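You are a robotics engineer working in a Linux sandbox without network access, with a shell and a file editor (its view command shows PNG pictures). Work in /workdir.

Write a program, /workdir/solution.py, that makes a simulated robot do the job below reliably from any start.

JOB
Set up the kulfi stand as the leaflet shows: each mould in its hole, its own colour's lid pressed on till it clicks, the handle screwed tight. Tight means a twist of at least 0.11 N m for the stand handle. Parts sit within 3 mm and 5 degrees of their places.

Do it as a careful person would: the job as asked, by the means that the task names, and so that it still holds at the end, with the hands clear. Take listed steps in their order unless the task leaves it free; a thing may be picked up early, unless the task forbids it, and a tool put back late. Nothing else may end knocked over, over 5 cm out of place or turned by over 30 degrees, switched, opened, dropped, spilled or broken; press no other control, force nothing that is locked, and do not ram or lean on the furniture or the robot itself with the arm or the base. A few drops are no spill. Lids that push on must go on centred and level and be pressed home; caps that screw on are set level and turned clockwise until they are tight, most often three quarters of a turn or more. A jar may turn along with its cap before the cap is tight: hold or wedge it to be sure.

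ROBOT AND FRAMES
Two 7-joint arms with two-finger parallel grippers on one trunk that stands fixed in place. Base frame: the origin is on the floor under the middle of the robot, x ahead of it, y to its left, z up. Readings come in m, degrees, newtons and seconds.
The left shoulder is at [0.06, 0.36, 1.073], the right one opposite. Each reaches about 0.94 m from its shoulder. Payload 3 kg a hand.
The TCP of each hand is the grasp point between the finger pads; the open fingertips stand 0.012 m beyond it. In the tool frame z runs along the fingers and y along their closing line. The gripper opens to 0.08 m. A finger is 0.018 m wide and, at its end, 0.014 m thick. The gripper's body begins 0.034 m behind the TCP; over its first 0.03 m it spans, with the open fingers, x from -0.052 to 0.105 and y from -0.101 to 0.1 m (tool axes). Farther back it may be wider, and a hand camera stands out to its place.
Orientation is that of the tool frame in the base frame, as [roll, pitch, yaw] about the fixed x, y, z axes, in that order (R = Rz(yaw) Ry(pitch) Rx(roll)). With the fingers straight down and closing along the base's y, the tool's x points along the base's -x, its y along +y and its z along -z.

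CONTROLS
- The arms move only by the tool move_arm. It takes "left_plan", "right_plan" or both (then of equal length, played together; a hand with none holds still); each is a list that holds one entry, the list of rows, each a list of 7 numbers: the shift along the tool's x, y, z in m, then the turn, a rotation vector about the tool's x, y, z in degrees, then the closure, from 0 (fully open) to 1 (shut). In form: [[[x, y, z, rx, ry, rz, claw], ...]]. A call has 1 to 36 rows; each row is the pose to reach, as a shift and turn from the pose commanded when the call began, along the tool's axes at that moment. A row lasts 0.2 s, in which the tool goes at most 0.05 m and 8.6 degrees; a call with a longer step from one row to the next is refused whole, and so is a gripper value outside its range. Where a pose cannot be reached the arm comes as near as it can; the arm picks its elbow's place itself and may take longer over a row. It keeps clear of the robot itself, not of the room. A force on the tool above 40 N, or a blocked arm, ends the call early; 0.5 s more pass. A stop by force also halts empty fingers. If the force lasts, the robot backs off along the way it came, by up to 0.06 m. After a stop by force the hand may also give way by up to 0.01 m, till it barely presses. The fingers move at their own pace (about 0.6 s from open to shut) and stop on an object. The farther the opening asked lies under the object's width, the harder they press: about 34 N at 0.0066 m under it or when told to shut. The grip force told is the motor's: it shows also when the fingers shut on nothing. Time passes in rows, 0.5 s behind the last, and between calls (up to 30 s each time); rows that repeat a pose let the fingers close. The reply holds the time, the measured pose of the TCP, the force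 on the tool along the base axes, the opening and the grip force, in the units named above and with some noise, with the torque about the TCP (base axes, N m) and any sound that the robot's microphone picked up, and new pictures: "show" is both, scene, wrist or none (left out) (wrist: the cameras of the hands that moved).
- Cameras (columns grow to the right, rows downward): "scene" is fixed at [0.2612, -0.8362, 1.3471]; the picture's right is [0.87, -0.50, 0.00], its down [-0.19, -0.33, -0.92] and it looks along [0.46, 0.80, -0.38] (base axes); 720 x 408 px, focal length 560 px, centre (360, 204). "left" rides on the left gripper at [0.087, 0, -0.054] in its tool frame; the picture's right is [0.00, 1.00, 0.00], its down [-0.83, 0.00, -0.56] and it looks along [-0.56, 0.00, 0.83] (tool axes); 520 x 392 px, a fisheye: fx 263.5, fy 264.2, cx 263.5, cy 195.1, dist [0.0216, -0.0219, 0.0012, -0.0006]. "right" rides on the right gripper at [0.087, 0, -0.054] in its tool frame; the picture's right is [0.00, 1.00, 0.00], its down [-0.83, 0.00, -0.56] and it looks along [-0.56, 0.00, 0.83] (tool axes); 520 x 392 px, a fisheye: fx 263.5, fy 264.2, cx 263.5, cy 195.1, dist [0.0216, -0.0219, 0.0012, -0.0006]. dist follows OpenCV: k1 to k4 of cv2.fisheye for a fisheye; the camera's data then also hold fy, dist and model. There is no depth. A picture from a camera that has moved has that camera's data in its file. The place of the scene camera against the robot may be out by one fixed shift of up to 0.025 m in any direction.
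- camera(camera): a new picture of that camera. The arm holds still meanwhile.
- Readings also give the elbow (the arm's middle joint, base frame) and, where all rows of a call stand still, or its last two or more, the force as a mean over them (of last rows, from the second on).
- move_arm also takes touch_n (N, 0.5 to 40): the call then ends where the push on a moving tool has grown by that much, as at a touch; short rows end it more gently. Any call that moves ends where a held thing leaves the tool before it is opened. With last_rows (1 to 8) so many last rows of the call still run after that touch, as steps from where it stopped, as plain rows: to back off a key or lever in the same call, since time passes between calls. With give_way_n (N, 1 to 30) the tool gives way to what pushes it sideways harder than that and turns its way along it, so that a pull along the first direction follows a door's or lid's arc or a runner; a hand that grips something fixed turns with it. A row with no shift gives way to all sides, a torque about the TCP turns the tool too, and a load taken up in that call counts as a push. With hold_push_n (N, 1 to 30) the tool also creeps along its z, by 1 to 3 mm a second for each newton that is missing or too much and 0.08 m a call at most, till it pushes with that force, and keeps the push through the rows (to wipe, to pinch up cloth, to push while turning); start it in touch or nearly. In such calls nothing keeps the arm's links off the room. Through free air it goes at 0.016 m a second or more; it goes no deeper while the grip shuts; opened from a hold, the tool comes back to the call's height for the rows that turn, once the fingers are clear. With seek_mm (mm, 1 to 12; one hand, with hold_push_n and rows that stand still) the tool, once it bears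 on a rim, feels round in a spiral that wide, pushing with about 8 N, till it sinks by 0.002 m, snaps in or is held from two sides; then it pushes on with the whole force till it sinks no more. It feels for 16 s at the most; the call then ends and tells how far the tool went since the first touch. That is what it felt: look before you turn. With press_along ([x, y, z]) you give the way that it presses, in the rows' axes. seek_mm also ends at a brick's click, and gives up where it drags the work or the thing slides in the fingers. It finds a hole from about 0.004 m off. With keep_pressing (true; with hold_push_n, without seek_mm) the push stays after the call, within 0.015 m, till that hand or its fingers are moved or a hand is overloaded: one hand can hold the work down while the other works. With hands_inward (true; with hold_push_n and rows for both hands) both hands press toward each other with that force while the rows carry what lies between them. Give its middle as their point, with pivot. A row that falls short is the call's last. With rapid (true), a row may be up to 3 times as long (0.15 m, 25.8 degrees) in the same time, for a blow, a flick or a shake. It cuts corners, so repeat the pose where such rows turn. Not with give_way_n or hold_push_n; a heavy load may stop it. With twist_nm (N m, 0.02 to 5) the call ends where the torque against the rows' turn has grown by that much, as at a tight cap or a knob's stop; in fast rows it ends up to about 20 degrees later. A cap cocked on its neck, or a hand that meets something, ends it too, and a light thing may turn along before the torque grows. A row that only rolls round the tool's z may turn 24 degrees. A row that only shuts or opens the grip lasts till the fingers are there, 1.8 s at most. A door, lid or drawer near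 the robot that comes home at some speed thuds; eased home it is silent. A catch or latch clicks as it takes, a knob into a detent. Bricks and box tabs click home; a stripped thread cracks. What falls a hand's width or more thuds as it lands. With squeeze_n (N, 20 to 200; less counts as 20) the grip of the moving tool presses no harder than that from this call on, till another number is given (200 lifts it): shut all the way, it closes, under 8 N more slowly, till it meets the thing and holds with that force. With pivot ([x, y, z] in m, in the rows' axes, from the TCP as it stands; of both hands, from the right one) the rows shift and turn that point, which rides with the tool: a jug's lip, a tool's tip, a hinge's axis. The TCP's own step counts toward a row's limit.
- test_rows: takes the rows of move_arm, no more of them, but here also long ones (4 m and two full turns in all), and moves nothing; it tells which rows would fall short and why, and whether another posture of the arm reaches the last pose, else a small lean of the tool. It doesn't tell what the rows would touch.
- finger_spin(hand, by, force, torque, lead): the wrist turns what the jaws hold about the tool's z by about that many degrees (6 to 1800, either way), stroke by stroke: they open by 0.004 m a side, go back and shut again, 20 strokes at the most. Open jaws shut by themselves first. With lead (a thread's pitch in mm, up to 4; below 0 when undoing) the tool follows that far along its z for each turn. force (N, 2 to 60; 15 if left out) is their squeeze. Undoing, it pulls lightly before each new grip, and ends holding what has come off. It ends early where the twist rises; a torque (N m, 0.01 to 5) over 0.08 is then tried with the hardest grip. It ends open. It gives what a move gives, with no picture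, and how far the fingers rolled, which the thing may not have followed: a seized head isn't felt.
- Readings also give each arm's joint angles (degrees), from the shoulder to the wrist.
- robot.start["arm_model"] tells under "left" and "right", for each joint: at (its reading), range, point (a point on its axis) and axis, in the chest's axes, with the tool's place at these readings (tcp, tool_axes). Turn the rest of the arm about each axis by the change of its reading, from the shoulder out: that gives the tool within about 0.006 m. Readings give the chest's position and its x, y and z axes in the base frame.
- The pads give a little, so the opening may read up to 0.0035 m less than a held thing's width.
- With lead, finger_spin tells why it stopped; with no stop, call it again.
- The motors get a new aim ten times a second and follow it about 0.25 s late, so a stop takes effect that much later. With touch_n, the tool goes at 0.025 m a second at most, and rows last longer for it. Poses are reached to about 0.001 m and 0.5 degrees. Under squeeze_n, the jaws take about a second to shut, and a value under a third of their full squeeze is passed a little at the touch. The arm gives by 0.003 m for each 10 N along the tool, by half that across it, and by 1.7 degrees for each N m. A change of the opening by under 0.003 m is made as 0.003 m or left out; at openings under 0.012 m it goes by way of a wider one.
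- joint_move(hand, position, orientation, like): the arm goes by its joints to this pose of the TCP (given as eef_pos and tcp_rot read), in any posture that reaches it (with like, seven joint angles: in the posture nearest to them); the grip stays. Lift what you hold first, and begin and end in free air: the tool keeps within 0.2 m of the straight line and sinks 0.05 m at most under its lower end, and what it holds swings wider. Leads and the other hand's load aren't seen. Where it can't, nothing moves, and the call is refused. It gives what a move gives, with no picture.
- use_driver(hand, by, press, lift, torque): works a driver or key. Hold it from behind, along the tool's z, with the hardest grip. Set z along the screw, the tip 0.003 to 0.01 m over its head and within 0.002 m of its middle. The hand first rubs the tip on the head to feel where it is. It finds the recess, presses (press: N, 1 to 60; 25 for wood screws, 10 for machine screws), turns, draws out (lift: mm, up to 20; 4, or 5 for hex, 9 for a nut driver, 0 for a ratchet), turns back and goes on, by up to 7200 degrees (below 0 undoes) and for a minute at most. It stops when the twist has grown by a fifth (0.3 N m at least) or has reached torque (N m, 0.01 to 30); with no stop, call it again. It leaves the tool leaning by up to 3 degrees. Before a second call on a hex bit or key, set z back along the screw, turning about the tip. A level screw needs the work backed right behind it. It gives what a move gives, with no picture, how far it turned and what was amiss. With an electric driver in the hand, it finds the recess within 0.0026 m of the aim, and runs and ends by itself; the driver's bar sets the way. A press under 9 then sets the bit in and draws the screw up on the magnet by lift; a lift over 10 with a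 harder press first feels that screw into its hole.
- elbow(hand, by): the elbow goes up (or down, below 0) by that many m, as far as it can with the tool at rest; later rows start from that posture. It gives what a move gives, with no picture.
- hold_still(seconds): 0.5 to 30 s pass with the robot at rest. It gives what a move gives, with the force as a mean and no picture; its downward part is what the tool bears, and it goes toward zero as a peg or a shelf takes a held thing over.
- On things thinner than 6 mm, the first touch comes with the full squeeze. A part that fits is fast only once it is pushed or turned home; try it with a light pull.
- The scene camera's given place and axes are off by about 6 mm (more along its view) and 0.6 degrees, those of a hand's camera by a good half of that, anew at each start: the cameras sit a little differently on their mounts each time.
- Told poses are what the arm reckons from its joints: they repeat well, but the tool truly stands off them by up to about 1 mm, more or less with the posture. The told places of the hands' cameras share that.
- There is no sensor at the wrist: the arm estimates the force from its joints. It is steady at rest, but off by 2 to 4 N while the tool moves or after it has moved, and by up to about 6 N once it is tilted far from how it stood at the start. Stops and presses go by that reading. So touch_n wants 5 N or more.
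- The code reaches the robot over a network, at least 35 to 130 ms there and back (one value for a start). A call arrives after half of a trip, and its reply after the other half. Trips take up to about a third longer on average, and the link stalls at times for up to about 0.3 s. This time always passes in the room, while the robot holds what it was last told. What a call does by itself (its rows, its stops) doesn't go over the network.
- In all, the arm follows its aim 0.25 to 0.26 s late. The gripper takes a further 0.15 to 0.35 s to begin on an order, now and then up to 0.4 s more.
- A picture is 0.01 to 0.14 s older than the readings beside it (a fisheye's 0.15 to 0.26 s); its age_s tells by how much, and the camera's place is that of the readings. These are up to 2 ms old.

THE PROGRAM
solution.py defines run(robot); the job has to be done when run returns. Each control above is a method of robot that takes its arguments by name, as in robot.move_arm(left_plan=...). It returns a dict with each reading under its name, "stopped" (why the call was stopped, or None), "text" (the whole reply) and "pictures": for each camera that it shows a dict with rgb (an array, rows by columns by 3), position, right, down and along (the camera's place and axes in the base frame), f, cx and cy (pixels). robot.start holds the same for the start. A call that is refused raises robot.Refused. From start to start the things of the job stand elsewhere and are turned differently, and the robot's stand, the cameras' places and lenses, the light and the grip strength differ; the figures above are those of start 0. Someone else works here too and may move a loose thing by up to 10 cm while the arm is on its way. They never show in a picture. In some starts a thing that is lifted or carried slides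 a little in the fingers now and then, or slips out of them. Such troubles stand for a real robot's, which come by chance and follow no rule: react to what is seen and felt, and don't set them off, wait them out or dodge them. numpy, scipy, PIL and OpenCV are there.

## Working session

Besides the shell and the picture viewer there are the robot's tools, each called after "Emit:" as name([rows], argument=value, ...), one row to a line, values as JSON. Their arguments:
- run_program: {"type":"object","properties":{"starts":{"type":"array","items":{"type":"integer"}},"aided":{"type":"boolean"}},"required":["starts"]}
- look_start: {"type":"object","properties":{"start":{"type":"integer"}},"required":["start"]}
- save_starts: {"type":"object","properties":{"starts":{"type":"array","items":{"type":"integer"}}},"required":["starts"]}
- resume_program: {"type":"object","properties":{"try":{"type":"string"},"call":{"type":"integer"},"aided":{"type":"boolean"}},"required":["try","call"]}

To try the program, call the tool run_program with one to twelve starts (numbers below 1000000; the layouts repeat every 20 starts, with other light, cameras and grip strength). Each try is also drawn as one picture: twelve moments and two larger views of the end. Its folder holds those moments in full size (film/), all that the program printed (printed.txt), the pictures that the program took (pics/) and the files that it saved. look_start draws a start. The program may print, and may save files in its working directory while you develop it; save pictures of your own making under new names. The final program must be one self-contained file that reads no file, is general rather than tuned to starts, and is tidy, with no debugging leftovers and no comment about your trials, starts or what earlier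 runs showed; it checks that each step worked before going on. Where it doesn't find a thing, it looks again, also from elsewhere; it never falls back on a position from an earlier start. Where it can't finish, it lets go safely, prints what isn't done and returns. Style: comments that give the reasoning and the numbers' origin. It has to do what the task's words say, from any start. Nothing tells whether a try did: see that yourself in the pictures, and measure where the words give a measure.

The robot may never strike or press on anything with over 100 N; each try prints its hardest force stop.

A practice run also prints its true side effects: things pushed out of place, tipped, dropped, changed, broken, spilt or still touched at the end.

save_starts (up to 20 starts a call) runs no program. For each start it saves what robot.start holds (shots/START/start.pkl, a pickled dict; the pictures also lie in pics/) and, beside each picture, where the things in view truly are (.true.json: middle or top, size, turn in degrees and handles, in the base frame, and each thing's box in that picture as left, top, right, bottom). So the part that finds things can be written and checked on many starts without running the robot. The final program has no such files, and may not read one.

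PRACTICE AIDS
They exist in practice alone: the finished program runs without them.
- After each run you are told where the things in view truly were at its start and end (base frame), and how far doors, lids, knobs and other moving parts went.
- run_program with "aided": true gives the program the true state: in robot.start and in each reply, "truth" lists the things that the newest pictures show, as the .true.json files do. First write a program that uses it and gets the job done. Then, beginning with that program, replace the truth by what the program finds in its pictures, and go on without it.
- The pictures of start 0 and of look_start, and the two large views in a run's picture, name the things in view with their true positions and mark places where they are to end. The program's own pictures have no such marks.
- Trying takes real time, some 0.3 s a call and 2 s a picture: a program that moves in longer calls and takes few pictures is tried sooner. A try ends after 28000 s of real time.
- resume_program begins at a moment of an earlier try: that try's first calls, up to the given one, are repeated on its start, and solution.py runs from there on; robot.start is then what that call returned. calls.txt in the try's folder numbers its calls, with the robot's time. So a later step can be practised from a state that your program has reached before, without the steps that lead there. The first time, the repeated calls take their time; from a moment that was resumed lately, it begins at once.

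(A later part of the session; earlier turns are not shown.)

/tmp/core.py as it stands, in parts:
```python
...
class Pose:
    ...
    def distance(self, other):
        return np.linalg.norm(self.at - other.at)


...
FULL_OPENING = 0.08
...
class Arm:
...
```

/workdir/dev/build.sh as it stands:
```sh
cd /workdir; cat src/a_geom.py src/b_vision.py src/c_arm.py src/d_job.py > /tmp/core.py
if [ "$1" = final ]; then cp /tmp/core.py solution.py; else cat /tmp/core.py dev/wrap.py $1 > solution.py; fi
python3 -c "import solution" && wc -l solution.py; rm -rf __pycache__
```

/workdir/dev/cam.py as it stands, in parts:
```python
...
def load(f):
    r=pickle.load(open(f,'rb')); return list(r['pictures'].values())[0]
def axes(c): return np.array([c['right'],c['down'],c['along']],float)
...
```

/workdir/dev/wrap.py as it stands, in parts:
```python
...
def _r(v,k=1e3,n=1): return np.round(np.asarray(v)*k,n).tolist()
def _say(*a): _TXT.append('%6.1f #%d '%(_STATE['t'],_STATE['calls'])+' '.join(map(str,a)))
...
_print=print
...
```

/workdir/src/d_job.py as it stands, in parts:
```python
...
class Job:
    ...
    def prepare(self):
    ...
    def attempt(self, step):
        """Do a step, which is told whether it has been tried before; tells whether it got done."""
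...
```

Emit:
run_program(starts=[1000,1021,1042,1063,1084,1105,1126,1147,1168,1189,1210,1231])

```text
start 1000: the program ran to its end; ended at 672 s after 306 calls; force stops 0; side effects: none; picture: runs/024_start1000/film.png
truly, at the start (base frame, m): kulfi stand middle [0.744, -0.002, 0.907], turned -90.0 degrees; green kulfi mould middle [0.783, 0.31, 0.882], turned -88.0 degrees; orange kulfi mould middle [0.783, 0.23, 0.882], turned -88.0 degrees; pink kulfi mould middle [0.783, 0.15, 0.882], turned -88.0 degrees; green kulfi mould middle [0.772, -0.274, 0.882], turned -87.0 degrees; orange kulfi mould middle [0.772, -0.354, 0.882], turned -87.0 degrees; pink kulfi mould middle [0.772, -0.194, 0.882], turned -87.0 degrees; green mould lid middle [0.678, 0.15, 0.873], turned 180.0 degrees; orange mould lid middle [0.678, 0.31, 0.873], turned 180.0 degrees; pink mould lid middle [0.678, 0.23, 0.873], turned 180.0 degrees; green mould lid middle [0.668, -0.274, 0.873], turned -180.0 degrees; orange mould lid middle [0.668, -0.354, 0.873], turned -180.0 degrees; pink mould lid middle [0.668, -0.194, 0.873], turned -180.0 degrees; stand handle middle [0.764, -0.475, 0.902], turned -178.0 degrees; kitchen scale tare button middle [0.664, 0.425, 0.879], slid to -0.0 (shut 0.0, open 0.002); blue tray middle [0.74, 0.23, 0.866], turned -90.0 degrees
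truly, at the end (base frame, m): kulfi stand middle [0.742, -0.001, 0.907], turned -97.0 degrees; green kulfi mould middle [0.733, -0.061, 0.916], turned 124.0 degrees; orange kulfi mould middle [0.789, -0.038, 0.916], turned 147.0 degrees; pink kulfi mould middle [0.686, -0.025, 0.916], turned 109.0 degrees; green kulfi mould middle [0.749, 0.059, 0.916], turned 83.0 degrees; orange kulfi mould middle [0.694, 0.036, 0.916], turned 46.0 degrees; pink kulfi mould middle [0.797, 0.023, 0.916], turned 72.0 degrees; green mould lid middle [0.749, 0.059, 0.955], turned -152.0 degrees; orange mould lid middle [0.694, 0.036, 0.955], turned 68.0 degrees; pink mould lid middle [0.797, 0.023, 0.955], turned 122.0 degrees; green mould lid middle [0.733, -0.061, 0.955], turned -159.0 degrees; orange mould lid middle [0.789, -0.038, 0.955], turned -137.0 degrees; pink mould lid middle [0.686, -0.025, 0.955], turned 115.0 degrees; stand handle middle [0.742, -0.001, 0.98], turned -159.0 degrees; grey tray middle [0.73, -0.274, 0.866], turned -90.0 degrees; blue tray middle [0.739, 0.229, 0.866], turned -90.0 degrees
truly, parts that move: kitchen scale tare button slides from 0 (shut) to 2 (open) mm: -0 at the start, -0 to -0 on the way, -0 at the end
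Setback: the left hand met something over the green lid.
The kulfi stand is set up.

start 1021: the program ran to its end; ended at 650 s after 319 calls; force stops 0; side effects: none; picture: runs/024_start1021/film.png
truly, at the start (base frame, m): kulfi stand middle [0.741, 0.087, 0.907], turned -82.0 degrees; green kulfi mould middle [0.783, 0.41, 0.882], turned -88.0 degrees; orange kulfi mould middle [0.783, 0.33, 0.882], turned -88.0 degrees; pink kulfi mould middle [0.783, 0.25, 0.882], turned -88.0 degrees; green kulfi mould middle [0.782, -0.17, 0.882], turned -88.0 degrees; orange kulfi mould middle [0.782, -0.25, 0.882], turned -88.0 degrees; pink kulfi mould middle [0.782, -0.09, 0.882], turned -88.0 degrees; green mould lid middle [0.678, 0.25, 0.873], turned 180.0 degrees; orange mould lid middle [0.678, 0.41, 0.873], turned 180.0 degrees; pink mould lid middle [0.678, 0.33, 0.873], turned 180.0 degrees; green mould lid middle [0.678, -0.17, 0.873], turned 180.0 degrees; orange mould lid middle [0.678, -0.25, 0.873], turned 180.0 degrees; pink mould lid middle [0.678, -0.09, 0.873], turned 180.0 degrees; stand handle middle [0.714, -0.354, 0.902], turned -153.0 degrees; grey tray middle [0.74, -0.17, 0.866], turned -90.0 degrees; kitchen scale tare button middle [0.664, 0.525, 0.879], slid to -0.0 (shut 0.0, open 0.002)
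truly, at the end (base frame, m): kulfi stand middle [0.739, 0.086, 0.907], turned -85.0 degrees; green kulfi mould middle [0.744, 0.027, 0.916], turned 133.0 degrees; orange kulfi mould middle [0.685, 0.112, 0.916], turned 153.0 degrees; pink kulfi mould middle [0.691, 0.051, 0.916], turned 119.0 degrees; green kulfi mould middle [0.734, 0.146, 0.916], turned 95.0 degrees; orange kulfi mould middle [0.793, 0.061, 0.916], turned 62.0 degrees; pink kulfi mould middle [0.788, 0.121, 0.916], turned 82.0 degrees; green mould lid middle [0.734, 0.146, 0.955], turned -160.0 degrees; orange mould lid middle [0.793, 0.061, 0.955], turned 76.0 degrees; pink mould lid middle [0.788, 0.121, 0.955], turned 136.0 degrees; green mould lid middle [0.744, 0.027, 0.955], turned -159.0 degrees; orange mould lid middle [0.685, 0.112, 0.955], turned -118.0 degrees; pink mould lid middle [0.691, 0.051, 0.955], turned 122.0 degrees; stand handle middle [0.739, 0.086, 0.98], turned -122.0 degrees; grey tray middle [0.74, -0.17, 0.866], turned -90.0 degrees; kitchen scale tare button middle [0.664, 0.525, 0.879], slid to -0.0 (shut 0.0, open 0.002)
truly, parts that move: kitchen scale tare button slides from 0 (shut) to 2 (open) mm: -0 at the start, -0 to -0 on the way, -0 at the end
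The kulfi stand is set up.

start 1042: the program ran to its end; ended at 614 s after 304 calls; force stops 0; side effects: none; picture: runs/024_start1042/film.png
truly, at the start (base frame, m): kulfi stand middle [0.62, -0.008, 0.907], turned -86.0 degrees; green kulfi mould middle [0.683, 0.31, 0.882], turned -88.0 degrees; orange kulfi mould middle [0.683, 0.23, 0.882], turned -88.0 degrees; pink kulfi mould middle [0.683, 0.15, 0.882], turned -88.0 degrees; green kulfi mould middle [0.676, -0.263, 0.882], turned -89.0 degrees; orange kulfi mould middle [0.673, -0.342, 0.882], turned -89.0 degrees; pink kulfi mould middle [0.679, -0.183, 0.882], turned -89.0 degrees; green mould lid middle [0.578, 0.15, 0.873], turned 180.0 degrees; orange mould lid middle [0.578, 0.31, 0.873], turned 180.0 degrees; pink mould lid middle [0.578, 0.23, 0.873], turned 180.0 degrees; green mould lid middle [0.571, -0.259, 0.873], turned 178.0 degrees; orange mould lid middle [0.569, -0.339, 0.873], turned 178.0 degrees; pink mould lid middle [0.574, -0.179, 0.873], turned 178.0 degrees; stand handle middle [0.65, -0.441, 0.902], turned -179.0 degrees; grey tray middle [0.633, -0.261, 0.866], turned -92.0 degrees; blue tray middle [0.64, 0.23, 0.866], turned -90.0 degrees
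truly, at the end (base frame, m): kulfi stand middle [0.621, -0.007, 0.907], turned -91.0 degrees; green kulfi mould middle [0.619, -0.067, 0.916], turned 127.0 degrees; orange kulfi mould middle [0.672, -0.038, 0.916], turned 155.0 degrees; pink kulfi mould middle [0.569, -0.036, 0.916], turned 111.0 degrees; green kulfi mould middle [0.623, 0.053, 0.916], turned 87.0 degrees; orange kulfi mould middle [0.57, 0.023, 0.916], turned 50.0 degrees; pink kulfi mould middle [0.674, 0.022, 0.916], turned 71.0 degrees; green mould lid middle [0.623, 0.053, 0.955], turned -153.0 degrees; orange mould lid middle [0.57, 0.023, 0.955], turned 76.0 degrees; pink mould lid middle [0.674, 0.022, 0.955], turned 131.0 degrees; green mould lid middle [0.619, -0.067, 0.955], turned -170.0 degrees; orange mould lid middle [0.672, -0.038, 0.955], turned -131.0 degrees; pink mould lid middle [0.569, -0.036, 0.955], turned 104.0 degrees; stand handle middle [0.621, -0.007, 0.98], turned -153.0 degrees; grey tray middle [0.633, -0.261, 0.866], turned -92.0 degrees; blue tray middle [0.64, 0.23, 0.866], turned -90.0 degrees
truly, parts that move: kitchen scale tare button slides from 0 (shut) to 2 (open) mm: -0 at the start, -0 to -0 on the way, -0 at the end
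The kulfi stand is set up.

start 1063: the program ran to its end; ended at 708 s after 336 calls; force stops 0; side effects: none; picture: runs/024_start1063/film.png
truly, at the start (base frame, m): kulfi stand middle [0.682, -0.051, 0.907], turned -90.0 degrees; green kulfi mould middle [0.733, 0.26, 0.882], turned -88.0 degrees; orange kulfi mould middle [0.733, 0.18, 0.882], turned -88.0 degrees; pink kulfi mould middle [0.733, 0.1, 0.882], turned -88.0 degrees; green kulfi mould middle [0.732, -0.32, 0.882], turned -88.0 degrees; orange kulfi mould middle [0.732, -0.4, 0.882], turned -88.0 degrees; pink kulfi mould middle [0.732, -0.24, 0.882], turned -88.0 degrees; green mould lid middle [0.628, 0.1, 0.873], turned 180.0 degrees; orange mould lid middle [0.628, 0.26, 0.873], turned 180.0 degrees; pink mould lid middle [0.628, 0.18, 0.873], turned 180.0 degrees; green mould lid middle [0.628, -0.32, 0.873], turned 180.0 degrees; orange mould lid middle [0.628, -0.4, 0.873], turned 180.0 degrees; pink mould lid middle [0.628, -0.24, 0.873], turned 180.0 degrees; stand handle middle [0.685, -0.527, 0.902], turned 164.0 degrees; blue tray middle [0.69, 0.18, 0.866], turned -90.0 degrees; grey tray middle [0.69, -0.32, 0.866], turned -90.0 degrees
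truly, at the end (base frame, m): kulfi stand middle [0.683, -0.054, 0.907], turned -90.0 degrees; green kulfi mould middle [0.683, -0.114, 0.916], turned 128.0 degrees; orange kulfi mould middle [0.735, -0.083, 0.916], turned 154.0 degrees; pink kulfi mould middle [0.734, -0.023, 0.916], turned 132.0 degrees; green kulfi mould middle [0.683, 0.007, 0.916], turned 85.0 degrees; orange kulfi mould middle [0.631, -0.024, 0.916], turned 51.0 degrees; pink kulfi mould middle [0.631, -0.084, 0.916], turned 67.0 degrees; green mould lid middle [0.683, 0.007, 0.955], turned -162.0 degrees; orange mould lid middle [0.631, -0.024, 0.955], turned 60.0 degrees; pink mould lid middle [0.631, -0.084, 0.955], turned 122.0 degrees; green mould lid middle [0.683, -0.114, 0.955], turned -150.0 degrees; orange mould lid middle [0.735, -0.083, 0.955], turned -144.0 degrees; pink mould lid middle [0.734, -0.023, 0.955], turned 117.0 degrees; stand handle middle [0.683, -0.054, 0.98], turned -175.0 degrees; kitchen scale tare button middle [0.614, 0.375, 0.879], slid to -0.0 (shut 0.0, open 0.002); grey tray middle [0.697, -0.319, 0.866], turned -88.0 degrees
truly, parts that move: kitchen scale tare button slides from 0 (shut) to 2 (open) mm: -0 at the start, -0 to -0 on the way, -0 at the end
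Setback: the left hand missed the green lid.
Setback: the white handle slipped out of the right hand.
The kulfi stand is set up.

start 1084: the program ran to its end; ended at 650 s after 305 calls; force stops 0; side effects: none; picture: runs/024_start1084/film.png
truly, at the start (base frame, m): kulfi stand middle [0.69, 0.033, 0.907], turned -96.0 degrees; green kulfi mould middle [0.722, 0.363, 0.882], turned -89.0 degrees; orange kulfi mould middle [0.72, 0.283, 0.882], turned -89.0 degrees; pink kulfi mould middle [0.717, 0.203, 0.882], turned -89.0 degrees; green kulfi mould middle [0.729, -0.209, 0.882], turned -86.0 degrees; orange kulfi mould middle [0.731, -0.289, 0.882], turned -86.0 degrees; pink kulfi mould middle [0.728, -0.129, 0.882], turned -86.0 degrees; green mould lid middle [0.613, 0.206, 0.873], turned 178.0 degrees; orange mould lid middle [0.618, 0.366, 0.873], turned 178.0 degrees; pink mould lid middle [0.615, 0.286, 0.873], turned 178.0 degrees; green mould lid middle [0.625, -0.211, 0.873], turned -179.0 degrees; orange mould lid middle [0.626, -0.291, 0.873], turned -179.0 degrees; pink mould lid middle [0.623, -0.131, 0.873], turned -179.0 degrees; stand handle middle [0.688, -0.403, 0.902], turned 162.0 degrees; grey tray middle [0.687, -0.21, 0.866], turned -89.0 degrees; handle holder middle [0.688, -0.403, 0.869], turned -108.0 degrees
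truly, at the end (base frame, m): kulfi stand middle [0.687, 0.033, 0.907], turned -102.0 degrees; green kulfi mould middle [0.674, -0.026, 0.916], turned 126.0 degrees; orange kulfi mould middle [0.732, -0.007, 0.916], turned 145.0 degrees; pink kulfi mould middle [0.631, 0.014, 0.916], turned 102.0 degrees; green kulfi mould middle [0.7, 0.091, 0.916], turned 75.0 degrees; orange kulfi mould middle [0.643, 0.073, 0.916], turned 39.0 degrees; pink kulfi mould middle [0.744, 0.051, 0.916], turned 74.0 degrees; green mould lid middle [0.7, 0.091, 0.955], turned 164.0 degrees; orange mould lid middle [0.643, 0.073, 0.955], turned -142.0 degrees; pink mould lid middle [0.744, 0.051, 0.955], turned 118.0 degrees; green mould lid middle [0.674, -0.026, 0.955], turned -174.0 degrees; orange mould lid middle [0.732, -0.007, 0.955], turned -134.0 degrees; pink mould lid middle [0.631, 0.014, 0.955], turned -97.0 degrees; stand handle middle [0.687, 0.033, 0.98], turned -173.0 degrees; blue tray middle [0.678, 0.281, 0.866], turned -92.0 degrees; grey tray middle [0.686, -0.211, 0.866], turned -89.0 degrees
truly, parts that move: kitchen scale tare button slides from 0 (shut) to 2 (open) mm: -0 at the start, -0 to -0 on the way, -0 at the end
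Setback: the right hand missed the orange lid.
The kulfi stand is set up.

start 1105: the program ran to its end; ended at 615 s after 282 calls; force stops 0; side effects: none; picture: runs/024_start1105/film.png
truly, at the start (base frame, m): kulfi stand middle [0.623, 0.044, 0.907], turned -90.0 degrees; green kulfi mould middle [0.682, 0.36, 0.882], turned -88.0 degrees; orange kulfi mould middle [0.682, 0.28, 0.882], turned -88.0 degrees; pink kulfi mould middle [0.682, 0.2, 0.882], turned -88.0 degrees; green kulfi mould middle [0.682, -0.22, 0.882], turned -88.0 degrees; orange kulfi mould middle [0.682, -0.3, 0.882], turned -88.0 degrees; pink kulfi mould middle [0.682, -0.14, 0.882], turned -88.0 degrees; green mould lid middle [0.578, 0.2, 0.873], turned 180.0 degrees; orange mould lid middle [0.578, 0.36, 0.873], turned -180.0 degrees; pink mould lid middle [0.578, 0.28, 0.873], turned 180.0 degrees; green mould lid middle [0.578, -0.22, 0.873], turned 180.0 degrees; orange mould lid middle [0.578, -0.3, 0.873], turned 180.0 degrees; pink mould lid middle [0.578, -0.14, 0.873], turned -180.0 degrees; stand handle middle [0.64, -0.432, 0.902], turned -145.0 degrees; grey tray middle [0.64, -0.22, 0.866], turned -90.0 degrees; blue tray middle [0.64, 0.28, 0.866], turned -90.0 degrees
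truly, at the end (base frame, m): kulfi stand middle [0.623, 0.046, 0.907], turned -90.0 degrees; green kulfi mould middle [0.622, -0.013, 0.916], turned 137.0 degrees; orange kulfi mould middle [0.572, 0.076, 0.916], turned 150.0 degrees; pink kulfi mould middle [0.571, 0.017, 0.916], turned 115.0 degrees; green kulfi mould middle [0.623, 0.106, 0.916], turned 89.0 degrees; orange kulfi mould middle [0.674, 0.017, 0.916], turned 60.0 degrees; pink kulfi mould middle [0.675, 0.076, 0.916], turned 78.0 degrees; green mould lid middle [0.623, 0.106, 0.955], turned -160.0 degrees; orange mould lid middle [0.674, 0.017, 0.955], turned -131.0 degrees; pink mould lid middle [0.675, 0.076, 0.955], turned 129.0 degrees; green mould lid middle [0.622, -0.013, 0.955], turned -165.0 degrees; orange mould lid middle [0.572, 0.076, 0.955], turned -130.0 degrees; pink mould lid middle [0.571, 0.017, 0.955], turned -89.0 degrees; stand handle middle [0.623, 0.046, 0.98], turned -110.0 degrees; kitchen scale tare button middle [0.564, 0.475, 0.879], slid to -0.0 (shut 0.0, open 0.002); grey tray middle [0.64, -0.22, 0.866], turned -90.0 degrees
truly, parts that move: kitchen scale tare button slides from 0 (shut) to 2 (open) mm: -0 at the start, -0 to -0 on the way, -0 at the end
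The kulfi stand is set up.

start 1126: the program ran to its end; ended at 688 s after 330 calls; force stops 0; side effects: none; picture: runs/024_start1126/film.png
truly, at the start (base frame, m): kulfi stand middle [0.681, -0.074, 0.907], turned -86.0 degrees; green kulfi mould middle [0.731, 0.247, 0.882], turned -89.0 degrees; orange kulfi mould middle [0.73, 0.167, 0.882], turned -89.0 degrees; pink kulfi mould middle [0.728, 0.087, 0.882], turned -89.0 degrees; green kulfi mould middle [0.725, -0.318, 0.882], turned -91.0 degrees; orange kulfi mould middle [0.72, -0.398, 0.882], turned -91.0 degrees; pink kulfi mould middle [0.729, -0.238, 0.882], turned -91.0 degrees; green mould lid middle [0.624, 0.089, 0.873], turned 179.0 degrees; orange mould lid middle [0.627, 0.249, 0.873], turned 179.0 degrees; pink mould lid middle [0.625, 0.169, 0.873], turned 179.0 degrees; green mould lid middle [0.62, -0.312, 0.873], turned 177.0 degrees; orange mould lid middle [0.616, -0.392, 0.873], turned 177.0 degrees; pink mould lid middle [0.625, -0.232, 0.873], turned 177.0 degrees; stand handle middle [0.696, -0.498, 0.902], turned 170.0 degrees; blue tray middle [0.687, 0.168, 0.866], turned -91.0 degrees; kitchen scale tare button middle [0.614, 0.375, 0.879], slid to -0.0 (shut 0.0, open 0.002)
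truly, at the end (base frame, m): kulfi stand middle [0.681, -0.074, 0.907], turned -88.0 degrees; green kulfi mould middle [0.682, -0.133, 0.916], turned 124.0 degrees; orange kulfi mould middle [0.734, -0.103, 0.916], turned 157.0 degrees; pink kulfi mould middle [0.732, -0.043, 0.916], turned 126.0 degrees; green kulfi mould middle [0.68, -0.014, 0.916], turned 93.0 degrees; orange kulfi mould middle [0.629, -0.046, 0.916], turned 54.0 degrees; pink kulfi mould middle [0.63, -0.105, 0.916], turned 65.0 degrees; green mould lid middle [0.68, -0.014, 0.955], turned 172.0 degrees; orange mould lid middle [0.629, -0.046, 0.955], turned 65.0 degrees; pink mould lid middle [0.63, -0.105, 0.955], turned 137.0 degrees; green mould lid middle [0.682, -0.133, 0.955], turned -174.0 degrees; orange mould lid middle [0.734, -0.103, 0.955], turned -129.0 degrees; pink mould lid middle [0.732, -0.043, 0.955], turned 100.0 degrees; stand handle middle [0.681, -0.074, 0.98], turned -171.0 degrees; grey tray middle [0.682, -0.315, 0.866], turned -93.0 degrees; blue tray middle [0.686, 0.166, 0.866], turned -91.0 degrees
truly, parts that move: kitchen scale tare button slides from 0 (shut) to 2 (open) mm: -0 at the start, -0 to -0 on the way, -0 at the end
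Setback: the left hand missed the green lid.
Setback: the right arm was stopped: stopped in row 3 (right hand): the held thing left the tool; the commanded pose is now the measured one.
On the way back, the white handle slipped out of the right hand.
The kulfi stand is set up.

start 1147: the program ran to its end; ended at 705 s after 357 calls; force stops 0; side effects: none; picture: runs/024_start1147/film.png
truly, at the start (base frame, m): kulfi stand middle [0.745, 0.03, 0.907], turned -90.0 degrees; green kulfi mould middle [0.768, 0.354, 0.882], turned -85.0 degrees; orange kulfi mould middle [0.772, 0.274, 0.882], turned -85.0 degrees; pink kulfi mould middle [0.776, 0.194, 0.882], turned -85.0 degrees; green kulfi mould middle [0.77, -0.207, 0.882], turned -88.0 degrees; orange kulfi mould middle [0.769, -0.287, 0.882], turned -88.0 degrees; pink kulfi mould middle [0.771, -0.127, 0.882], turned -88.0 degrees; green mould lid middle [0.672, 0.188, 0.873], turned -177.0 degrees; orange mould lid middle [0.664, 0.348, 0.873], turned -177.0 degrees; pink mould lid middle [0.668, 0.268, 0.873], turned -177.0 degrees; green mould lid middle [0.665, -0.205, 0.873], turned 179.0 degrees; orange mould lid middle [0.664, -0.285, 0.873], turned 179.0 degrees; pink mould lid middle [0.666, -0.125, 0.873], turned 179.0 degrees; stand handle middle [0.719, -0.377, 0.902], turned 179.0 degrees; grey tray middle [0.727, -0.206, 0.866], turned -91.0 degrees; blue tray middle [0.73, 0.271, 0.866], turned -87.0 degrees
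truly, at the end (base frame, m): kulfi stand middle [0.743, 0.029, 0.907], turned -96.0 degrees; green kulfi mould middle [0.736, -0.032, 0.916], turned 125.0 degrees; orange kulfi mould middle [0.695, 0.064, 0.916], turned 144.0 degrees; pink kulfi mould middle [0.689, 0.004, 0.916], turned 108.0 degrees; green kulfi mould middle [0.749, 0.089, 0.916], turned 85.0 degrees; orange kulfi mould middle [0.791, -0.006, 0.916], turned 55.0 degrees; pink kulfi mould middle [0.798, 0.054, 0.916], turned 68.0 degrees; green mould lid middle [0.749, 0.089, 0.955], turned -175.0 degrees; orange mould lid middle [0.791, -0.006, 0.955], turned 145.0 degrees; pink mould lid middle [0.798, 0.054, 0.955], turned 126.0 degrees; green mould lid middle [0.736, -0.032, 0.955], turned -173.0 degrees; orange mould lid middle [0.695, 0.064, 0.955], turned -138.0 degrees; pink mould lid middle [0.689, 0.004, 0.955], turned 108.0 degrees; stand handle middle [0.743, 0.029, 0.98], turned -158.0 degrees; grey tray middle [0.725, -0.202, 0.866], turned -90.0 degrees; blue tray middle [0.73, 0.271, 0.866], turned -87.0 degrees
truly, parts that move: kitchen scale tare button slides from 0 (shut) to 2 (open) mm: -0 at the start, -0 to -0 on the way, -0 at the end
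Setback: the right hand missed the pink mould.
The kulfi stand is set up.

start 1168: the program ran to its end; ended at 701 s after 320 calls; force stops 0; side effects: none; picture: runs/024_start1168/film.png
truly, at the start (base frame, m): kulfi stand middle [0.695, 0.03, 0.907], turned -90.0 degrees; green kulfi mould middle [0.718, 0.353, 0.882], turned -88.0 degrees; orange kulfi mould middle [0.718, 0.273, 0.882], turned -88.0 degrees; pink kulfi mould middle [0.718, 0.193, 0.882], turned -88.0 degrees; green kulfi mould middle [0.722, -0.205, 0.882], turned -88.0 degrees; orange kulfi mould middle [0.721, -0.285, 0.882], turned -88.0 degrees; pink kulfi mould middle [0.722, -0.125, 0.882], turned -88.0 degrees; green mould lid middle [0.614, 0.193, 0.873], turned 180.0 degrees; orange mould lid middle [0.614, 0.353, 0.873], turned 180.0 degrees; pink mould lid middle [0.614, 0.273, 0.873], turned 180.0 degrees; green mould lid middle [0.617, -0.203, 0.873], turned 179.0 degrees; orange mould lid middle [0.616, -0.283, 0.873], turned 179.0 degrees; pink mould lid middle [0.618, -0.123, 0.873], turned 179.0 degrees; stand handle middle [0.717, -0.414, 0.902], turned -149.0 degrees; grey tray middle [0.679, -0.204, 0.866], turned -91.0 degrees; blue tray middle [0.676, 0.273, 0.866], turned -90.0 degrees
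truly, at the end (base frame, m): kulfi stand middle [0.694, 0.03, 0.907], turned -93.0 degrees; green kulfi mould middle [0.69, -0.03, 0.916], turned 132.0 degrees; orange kulfi mould middle [0.643, 0.063, 0.916], turned 147.0 degrees; pink kulfi mould middle [0.64, 0.002, 0.916], turned 90.0 degrees; green kulfi mould middle [0.696, 0.09, 0.916], turned 86.0 degrees; orange kulfi mould middle [0.745, -0.003, 0.916], turned 58.0 degrees; pink kulfi mould middle [0.746, 0.058, 0.916], turned 86.0 degrees; green mould lid middle [0.696, 0.09, 0.955], turned 176.0 degrees; orange mould lid middle [0.745, -0.003, 0.955], turned -129.0 degrees; pink mould lid middle [0.746, 0.058, 0.955], turned 113.0 degrees; green mould lid middle [0.69, -0.03, 0.955], turned -170.0 degrees; orange mould lid middle [0.643, 0.063, 0.955], turned -130.0 degrees; pink mould lid middle [0.64, 0.002, 0.955], turned 111.0 degrees; stand handle middle [0.694, 0.03, 0.98], turned -123.0 degrees; blue tray middle [0.671, 0.274, 0.866], turned -90.0 degrees; grey tray middle [0.68, -0.2, 0.866], turned -90.0 degrees
truly, parts that move: kitchen scale tare button slides from 0 (shut) to 2 (open) mm: -0 at the start, -0 to -0 on the way, -0 at the end
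Setback: the left hand missed the pink mould.
Setback: the left hand missed the pink lid.
The kulfi stand is set up.

start 1189: the program ran to its end; ended at 612 s after 296 calls; force stops 0; side effects: none; picture: runs/024_start1189/film.png
truly, at the start (base frame, m): kulfi stand middle [0.627, -0.005, 0.907], turned -88.0 degrees; green kulfi mould middle [0.675, 0.317, 0.882], turned -86.0 degrees; orange kulfi mould middle [0.677, 0.237, 0.882], turned -86.0 degrees; pink kulfi mould middle [0.679, 0.157, 0.882], turned -86.0 degrees; green kulfi mould middle [0.674, -0.257, 0.882], turned -90.0 degrees; orange kulfi mould middle [0.671, -0.337, 0.882], turned -90.0 degrees; pink kulfi mould middle [0.678, -0.177, 0.882], turned -90.0 degrees; green mould lid middle [0.574, 0.154, 0.873], turned -179.0 degrees; orange mould lid middle [0.571, 0.314, 0.873], turned -179.0 degrees; pink mould lid middle [0.573, 0.234, 0.873], turned -179.0 degrees; green mould lid middle [0.57, -0.252, 0.873], turned 177.0 degrees; orange mould lid middle [0.566, -0.332, 0.873], turned 177.0 degrees; pink mould lid middle [0.574, -0.172, 0.873], turned 177.0 degrees; stand handle middle [0.667, -0.472, 0.902], turned -164.0 degrees; blue tray middle [0.635, 0.236, 0.866], turned -89.0 degrees; grey tray middle [0.632, -0.255, 0.866], turned -93.0 degrees
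truly, at the end (base frame, m): kulfi stand middle [0.628, -0.003, 0.907], turned -89.0 degrees; green kulfi mould middle [0.629, -0.063, 0.916], turned 132.0 degrees; orange kulfi mould middle [0.681, -0.031, 0.916], turned 156.0 degrees; pink kulfi mould middle [0.576, -0.033, 0.916], turned 114.0 degrees; green kulfi mould middle [0.627, 0.056, 0.916], turned 91.0 degrees; orange kulfi mould middle [0.576, 0.025, 0.916], turned 56.0 degrees; pink kulfi mould middle [0.679, 0.028, 0.916], turned 76.0 degrees; green mould lid middle [0.627, 0.056, 0.955], turned -159.0 degrees; orange mould lid middle [0.576, 0.025, 0.955], turned 76.0 degrees; pink mould lid middle [0.679, 0.028, 0.955], turned 133.0 degrees; green mould lid middle [0.629, -0.063, 0.955], turned -166.0 degrees; orange mould lid middle [0.681, -0.031, 0.955], turned -131.0 degrees; pink mould lid middle [0.576, -0.033, 0.955], turned 107.0 degrees; stand handle middle [0.628, -0.003, 0.98], turned -134.0 degrees; kitchen scale tare button middle [0.564, 0.425, 0.879], slid to -0.0 (shut 0.0, open 0.002); grey tray middle [0.632, -0.255, 0.866], turned -93.0 degrees
truly, parts that move: kitchen scale tare button slides from 0 (shut) to 2 (open) mm: -0 at the start, -0 to -0 on the way, -0 at the end
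The kulfi stand is set up.

start 1210: the program ran to its end; ended at 634 s after 301 calls; force stops 0; side effects: none; picture: runs/024_start1210/film.png
truly, at the start (base frame, m): kulfi stand middle [0.682, -0.085, 0.907], turned -96.0 degrees; green kulfi mould middle [0.733, 0.26, 0.882], turned -88.0 degrees; orange kulfi mould middle [0.733, 0.18, 0.882], turned -88.0 degrees; pink kulfi mould middle [0.733, 0.1, 0.882], turned -88.0 degrees; green kulfi mould middle [0.723, -0.329, 0.882], turned -87.0 degrees; orange kulfi mould middle [0.724, -0.409, 0.882], turned -87.0 degrees; pink kulfi mould middle [0.722, -0.249, 0.882], turned -87.0 degrees; green mould lid middle [0.628, 0.1, 0.873], turned 180.0 degrees; orange mould lid middle [0.628, 0.26, 0.873], turned 180.0 degrees; pink mould lid middle [0.628, 0.18, 0.873], turned 180.0 degrees; green mould lid middle [0.619, -0.33, 0.873], turned -179.0 degrees; orange mould lid middle [0.62, -0.41, 0.873], turned -179.0 degrees; pink mould lid middle [0.617, -0.25, 0.873], turned -179.0 degrees; stand handle middle [0.718, -0.514, 0.902], turned 169.0 degrees; grey tray middle [0.68, -0.329, 0.866], turned -89.0 degrees; blue tray middle [0.69, 0.18, 0.866], turned -90.0 degrees
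truly, at the end (base frame, m): kulfi stand middle [0.684, -0.083, 0.907], turned -98.0 degrees; green kulfi mould middle [0.675, -0.142, 0.916], turned 126.0 degrees; orange kulfi mould middle [0.731, -0.12, 0.916], turned 148.0 degrees; pink kulfi mould middle [0.738, -0.06, 0.916], turned 131.0 degrees; green kulfi mould middle [0.692, -0.024, 0.916], turned 85.0 degrees; orange kulfi mould middle [0.636, -0.047, 0.916], turned 49.0 degrees; pink kulfi mould middle [0.628, -0.106, 0.916], turned 67.0 degrees; green mould lid middle [0.692, -0.024, 0.955], turned 179.0 degrees; orange mould lid middle [0.636, -0.047, 0.955], turned 69.0 degrees; pink mould lid middle [0.628, -0.106, 0.955], turned 124.0 degrees; green mould lid middle [0.675, -0.142, 0.955], turned -170.0 degrees; orange mould lid middle [0.731, -0.12, 0.955], turned -135.0 degrees; pink mould lid middle [0.738, -0.06, 0.955], turned -96.0 degrees; stand handle middle [0.684, -0.083, 0.98], turned -168.0 degrees; blue tray middle [0.69, 0.18, 0.866], turned -90.0 degrees; grey tray middle [0.681, -0.329, 0.866], turned -89.0 degrees
truly, parts that move: kitchen scale tare button slides from 0 (shut) to 2 (open) mm: -0 at the start, -0 to -0 on the way, -0 at the end
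The kulfi stand is set up.

start 1231: the program ran to its end; ended at 611 s after 284 calls; force stops 0; side effects: none; picture: runs/024_start1231/film.png
truly, at the start (base frame, m): kulfi stand middle [0.679, -0.062, 0.907], turned -83.0 degrees; green kulfi mould middle [0.716, 0.267, 0.882], turned -86.0 degrees; orange kulfi mould middle [0.718, 0.187, 0.882], turned -86.0 degrees; pink kulfi mould middle [0.719, 0.107, 0.882], turned -86.0 degrees; green kulfi mould middle [0.732, -0.32, 0.882], turned -88.0 degrees; orange kulfi mould middle [0.732, -0.4, 0.882], turned -88.0 degrees; pink kulfi mould middle [0.732, -0.24, 0.882], turned -88.0 degrees; green mould lid middle [0.615, 0.105, 0.873], turned -179.0 degrees; orange mould lid middle [0.612, 0.265, 0.873], turned -179.0 degrees; pink mould lid middle [0.613, 0.185, 0.873], turned -179.0 degrees; green mould lid middle [0.628, -0.32, 0.873], turned 180.0 degrees; orange mould lid middle [0.628, -0.4, 0.873], turned 180.0 degrees; pink mould lid middle [0.628, -0.24, 0.873], turned -180.0 degrees; stand handle middle [0.666, -0.522, 0.902], turned -148.0 degrees; blue tray middle [0.675, 0.186, 0.866], turned -89.0 degrees; kitchen scale tare button middle [0.614, 0.375, 0.879], slid to -0.0 (shut 0.0, open 0.002)
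truly, at the end (base frame, m): kulfi stand middle [0.681, -0.062, 0.907], turned -86.0 degrees; green kulfi mould middle [0.684, -0.122, 0.916], turned 122.0 degrees; orange kulfi mould middle [0.734, -0.089, 0.916], turned 156.0 degrees; pink kulfi mould middle [0.731, -0.029, 0.916], turned 127.0 degrees; green kulfi mould middle [0.676, -0.003, 0.916], turned 96.0 degrees; orange kulfi mould middle [0.627, -0.035, 0.916], turned 56.0 degrees; pink kulfi mould middle [0.63, -0.095, 0.916], turned 67.0 degrees; green mould lid middle [0.676, -0.003, 0.955], turned -166.0 degrees; orange mould lid middle [0.627, -0.035, 0.955], turned 78.0 degrees; pink mould lid middle [0.63, -0.095, 0.955], turned 139.0 degrees; green mould lid middle [0.684, -0.122, 0.955], turned -163.0 degrees; orange mould lid middle [0.734, -0.089, 0.955], turned -123.0 degrees; pink mould lid middle [0.731, -0.029, 0.955], turned 124.0 degrees; stand handle middle [0.681, -0.062, 0.98], turned -113.0 degrees; blue tray middle [0.675, 0.186, 0.866], turned -89.0 degrees; grey tray middle [0.69, -0.32, 0.866], turned -90.0 degrees
truly, parts that move: kitchen scale tare button slides from 0 (shut) to 2 (open) mm: -0 at the start, -0 to -0 on the way, -0 at the end
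The kulfi stand is set up.
```

```bash
cd /workdir && ls runs/024_start1147 runs/024_start1147/pics | head -20; sed -n '12,40p' runs/024_start1147/calls.txt | cut -c1-260; tail -8 runs/024_start1147/calls.txt | cut -c1-300
```

```text
runs/024_start1147:
calls.txt
film
film.png
pics
printed.txt
solution.py

runs/024_start1147/pics:
000_left.json
000_left.png
000_right.json
000_right.png
000_scene.json
000_scene.png
001_left.json
001_left.png
002_right.json
002_right.png
004_left.json
12 27.1 s move_arm
13 30.8 s move_arm
14 36.7 s move_arm
15 38.2 s move_arm
16 40.9 s move_arm
17 42.9 s move_arm
18 44.2 s move_arm
19 45.2 s move_arm
20 46.8 s move_arm
21 48.3 s move_arm
22 49.3 s move_arm
23 51.6 s move_arm
24 54.4 s move_arm
25 56.8 s move_arm
26 58.0 s move_arm
27 61.2 s move_arm
28 65.9 s move_arm
29 70.7 s move_arm
30 73.8 s move_arm
31 75.4 s move_arm
32 78.0 s move_arm
33 80.0 s move_arm
34 80.9 s move_arm
35 86.3 s move_arm
36 90.4 s move_arm
37 91.6 s move_arm
38 93.3 s move_arm
39 94.8 s move_arm
40 97.3 s move_arm
350 695.5 s move_arm
351 696.6 s move_arm
352 698.3 s move_arm
353 699.1 s move_arm
354 700.9 s move_arm
355 701.8 s move_arm
356 702.8 s move_arm
357 705.0 s move_arm
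```

View /workdir/runs/024_start1063/film.png

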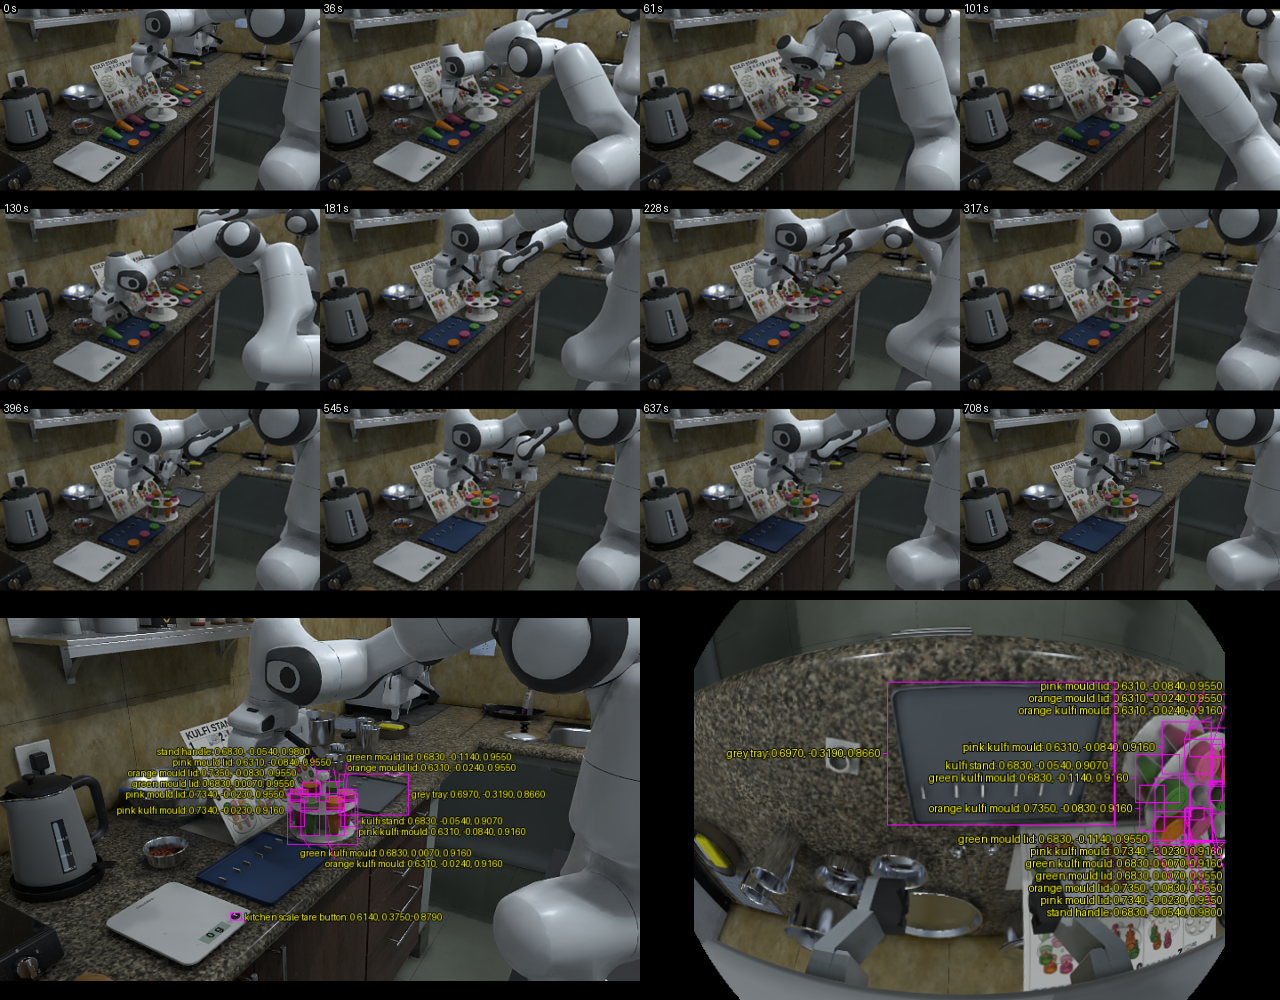

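```bash
cd /workdir && for s in 1147 1168; do ls runs/024_start$s/pics | grep png | sed -n '4,30p' | tr '\n' ' '; echo; done; for s in 1063 1126; do ls runs/024_start$s/pics | grep png | tail -16 | tr '\n' ' '; echo; done; cat runs/024_start1147/pics/001_left.json | head -c 600
```

```text
001_left.png 002_right.png 004_left.png 006_left.png 007_left.png 010_right.png 012_right.png 013_right.png 016_left.png 017_right.png 019_right.png 032_left.png 035_left.png 036_right.png 039_right.png 041_right.png 049_left.png 050_right.png 059_left.png 065_left.png 068_right.png 076_left.png 077_right.png 085_left.png 091_left.png 092_left.png 099_right.png 
001_left.png 002_right.png 004_left.png 006_left.png 007_left.png 010_right.png 012_right.png 013_right.png 016_left.png 017_right.png 019_right.png 028_left.png 029_right.png 038_left.png 044_left.png 047_right.png 055_left.png 057_right.png 064_left.png 071_left.png 072_left.png 080_right.png 082_left.png 089_right.png 095_right.png 098_left.png 110_left.png 
255_left.png 256_left.png 262_left.png 268_left.png 270_right.png 275_right.png 279_right.png 281_left.png 282_right.png 284_right.png 285_right.png 292_left.png 293_right.png 299_left.png 304_left.png 306_right.png 
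250_right.png 253_left.png 254_right.png 256_left.png 257_left.png 262_left.png 269_left.png 271_right.png 279_right.png 282_left.png 283_right.png 284_right.png 289_right.png 294_right.png 298_right.png 299_right.png 
{"position": [0.4113, 0.1893, 1.2139], "right": [0.0002, 1.0, -0.0005], "down": [0.8262, 0.0, 0.5634], "along": [0.5634, -0.0005, -0.8262], "f": 263.5, "cx": 263.5, "cy": 195.1, "fy": 264.2, "dist": [0.0216, -0.0219, 0.0012, -0.0006], "model": "fisheye", "age_s": 0.219}
```

```bash
cd /workdir && cat > /tmp/ps.py <<'E'
import sys,cv2,numpy as np
ims=[]
for a in sys.argv[1:]:
    s,n=a.split(':')
    for k in n.split(','):
        import glob; f=glob.glob(f'/workdir/runs/{s}/pics/{k}_*.png')[0]; im=cv2.imread(f)[::-1,::-1].copy(); im=cv2.resize(im,(390,294)); cv2.putText(im,s[-4:]+' '+k,(5,20),0,.6,(0,255,255),2); ims.append(im)
while len(ims)%4: ims.append(ims[0]*0)
cv2.imwrite('/workdir/v/ps.png',np.vstack([np.hstack(ims[k:k+4]) for k in range(0,len(ims),4)]))
E
python3 /tmp/ps.py 024_start1147:019,036,039,041 024_start1168:019,028,029,038 024_start1063:270,282,284,285 024_start1126:271,279,283,284
```

```text
(no output)
```

View /workdir/v/ps.png

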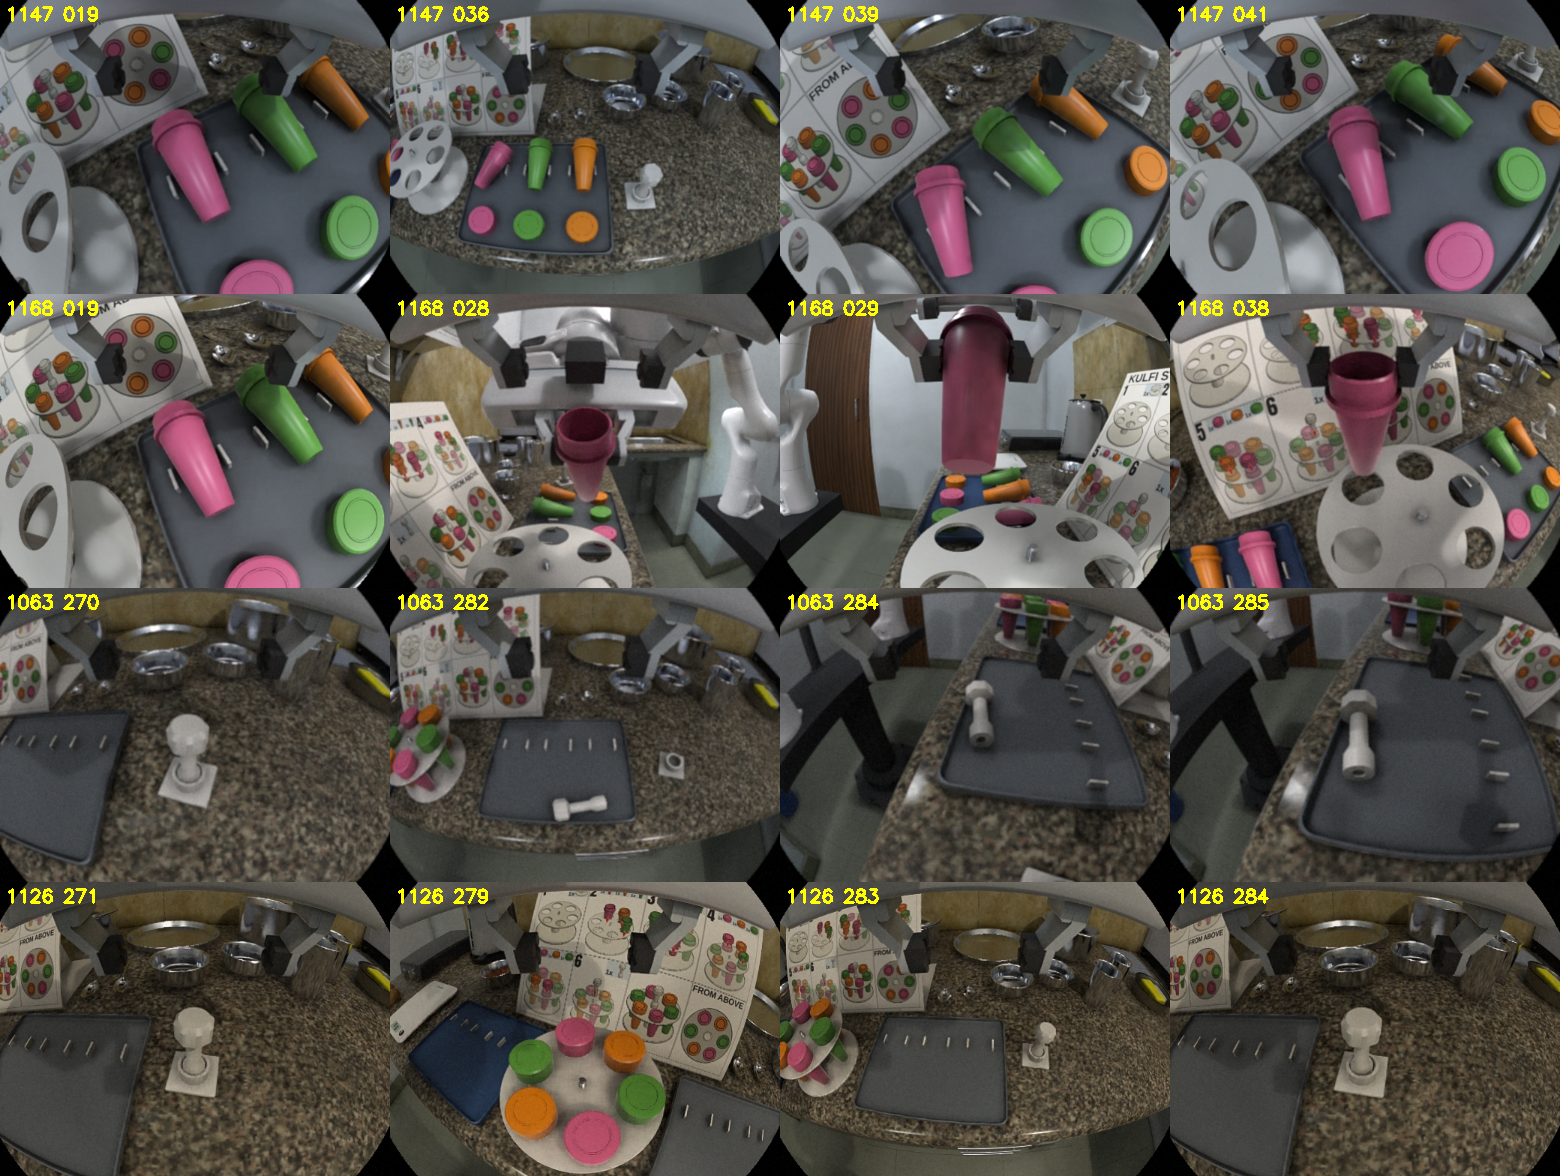

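```bash
cd /workdir && python3 - <<'E'
import json,glob
for s,ks in (('1063',('270','275','279')),('1126',('271','279'))):
    for k in ks:
        f=glob.glob(f'/workdir/runs/024_start{s}/pics/{k}_*.json')[0]; print(s,k,json.load(open(f))['position'])
E
sed -n '266,280p' runs/024_start1063/calls.txt | tr '\n' ';'; echo; sed -n '266,280p' runs/024_start1126/calls.txt| tr '\n' ';'
cat > dev/inject6.py <<'E'

# ======================= development: only the handle, dropped once on its way to the stand
import zlib as _zlib
_INJ={}
def _drop(arm):
    c=float(1-(arm.width+0.012)/FULL_OPENING); r=arm.robot
    r.move_arm(**{arm.name+'_plan':[[[0,0,0,0,0,0,c]]*2]},show='none'); r.move_arm(**{arm.name+'_plan':[[[0,0,0,0,0,0,1.0]]*2]},show='none')
_move=Arm.move
def _m(self,*goals,**k):
    if self.held and self.source and len(goals)>1 and not _INJ:
        g=np.random.default_rng(_zlib.crc32(repr(self.robot.start['left_eef_pos']).encode())); f=_INJ['f']=g.uniform(0.1,0.65)
        P=[self.aim,*goals]; d=np.cumsum([0]+[a.distance(b)+1e-6 for a,b in zip(P,P[1:])]); i=int(np.searchsorted(d,f*d[-1])); t=(f*d[-1]-d[i-1])/(d[i]-d[i-1])
        a,b=P[i-1],P[i]; mid=Pose(a.at+t*(b.at-a.at),a.axes@Rotation.from_rotvec(t*Rotation.from_matrix(a.axes.T@b.axes).as_rotvec()).as_matrix())
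        _move(self,*P[1:i],mid); print('INJECT',self.held,_r(mid.at-self.source.tool.at,1e3,0)); _drop(self)
    _move(self,*goals,**k)
Arm.move=_m
def _work(self):
    self.attempt(lambda again: self.prepare())
    _print('handle on',self.attempt(partial(self.fill,"handle",None)))
Job.work=_work
Job.not_done=lambda s:['rest']
def print(*a): _say('PRINT',*a)
E
sh dev/build.sh dev/inject6.py
```

```text
1063 270 [0.5799, -0.5289, 1.0388]
1063 275 [0.5894, -0.3658, 1.0976]
1063 279 [0.595, -0.0943, 1.1251]
1126 271 [0.5886, -0.4983, 1.0381]
1126 279 [0.5906, -0.1168, 1.1241]
266 599.8 s move_arm;267 600.6 s move_arm;268 602.3 s move_arm;269 605.1 s move_arm;270 605.9 s move_arm;271 607.2 s move_arm;272 608.4 s move_arm;273 611.8 s move_arm;274 612.5 s move_arm;275 614.3 s move_arm;276 617.1 s move_arm;277 617.9 s move_arm;278 619.4 s move_arm;279 620.6 s move_arm;280 625.3 s move_arm;
266 591.0 s move_arm;267 594.4 s move_arm;268 595.1 s move_arm;269 596.9 s move_arm;270 599.7 s move_arm;271 600.5 s move_arm;272 601.8 s move_arm;273 602.9 s move_arm;274 607.7 s move_arm;275 608.4 s move_arm;276 610.2 s move_arm;277 613.1 s move_arm;278 613.8 s move_arm;279 615.2 s move_arm;280 616.3 s move_arm;1520 solution.py
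```

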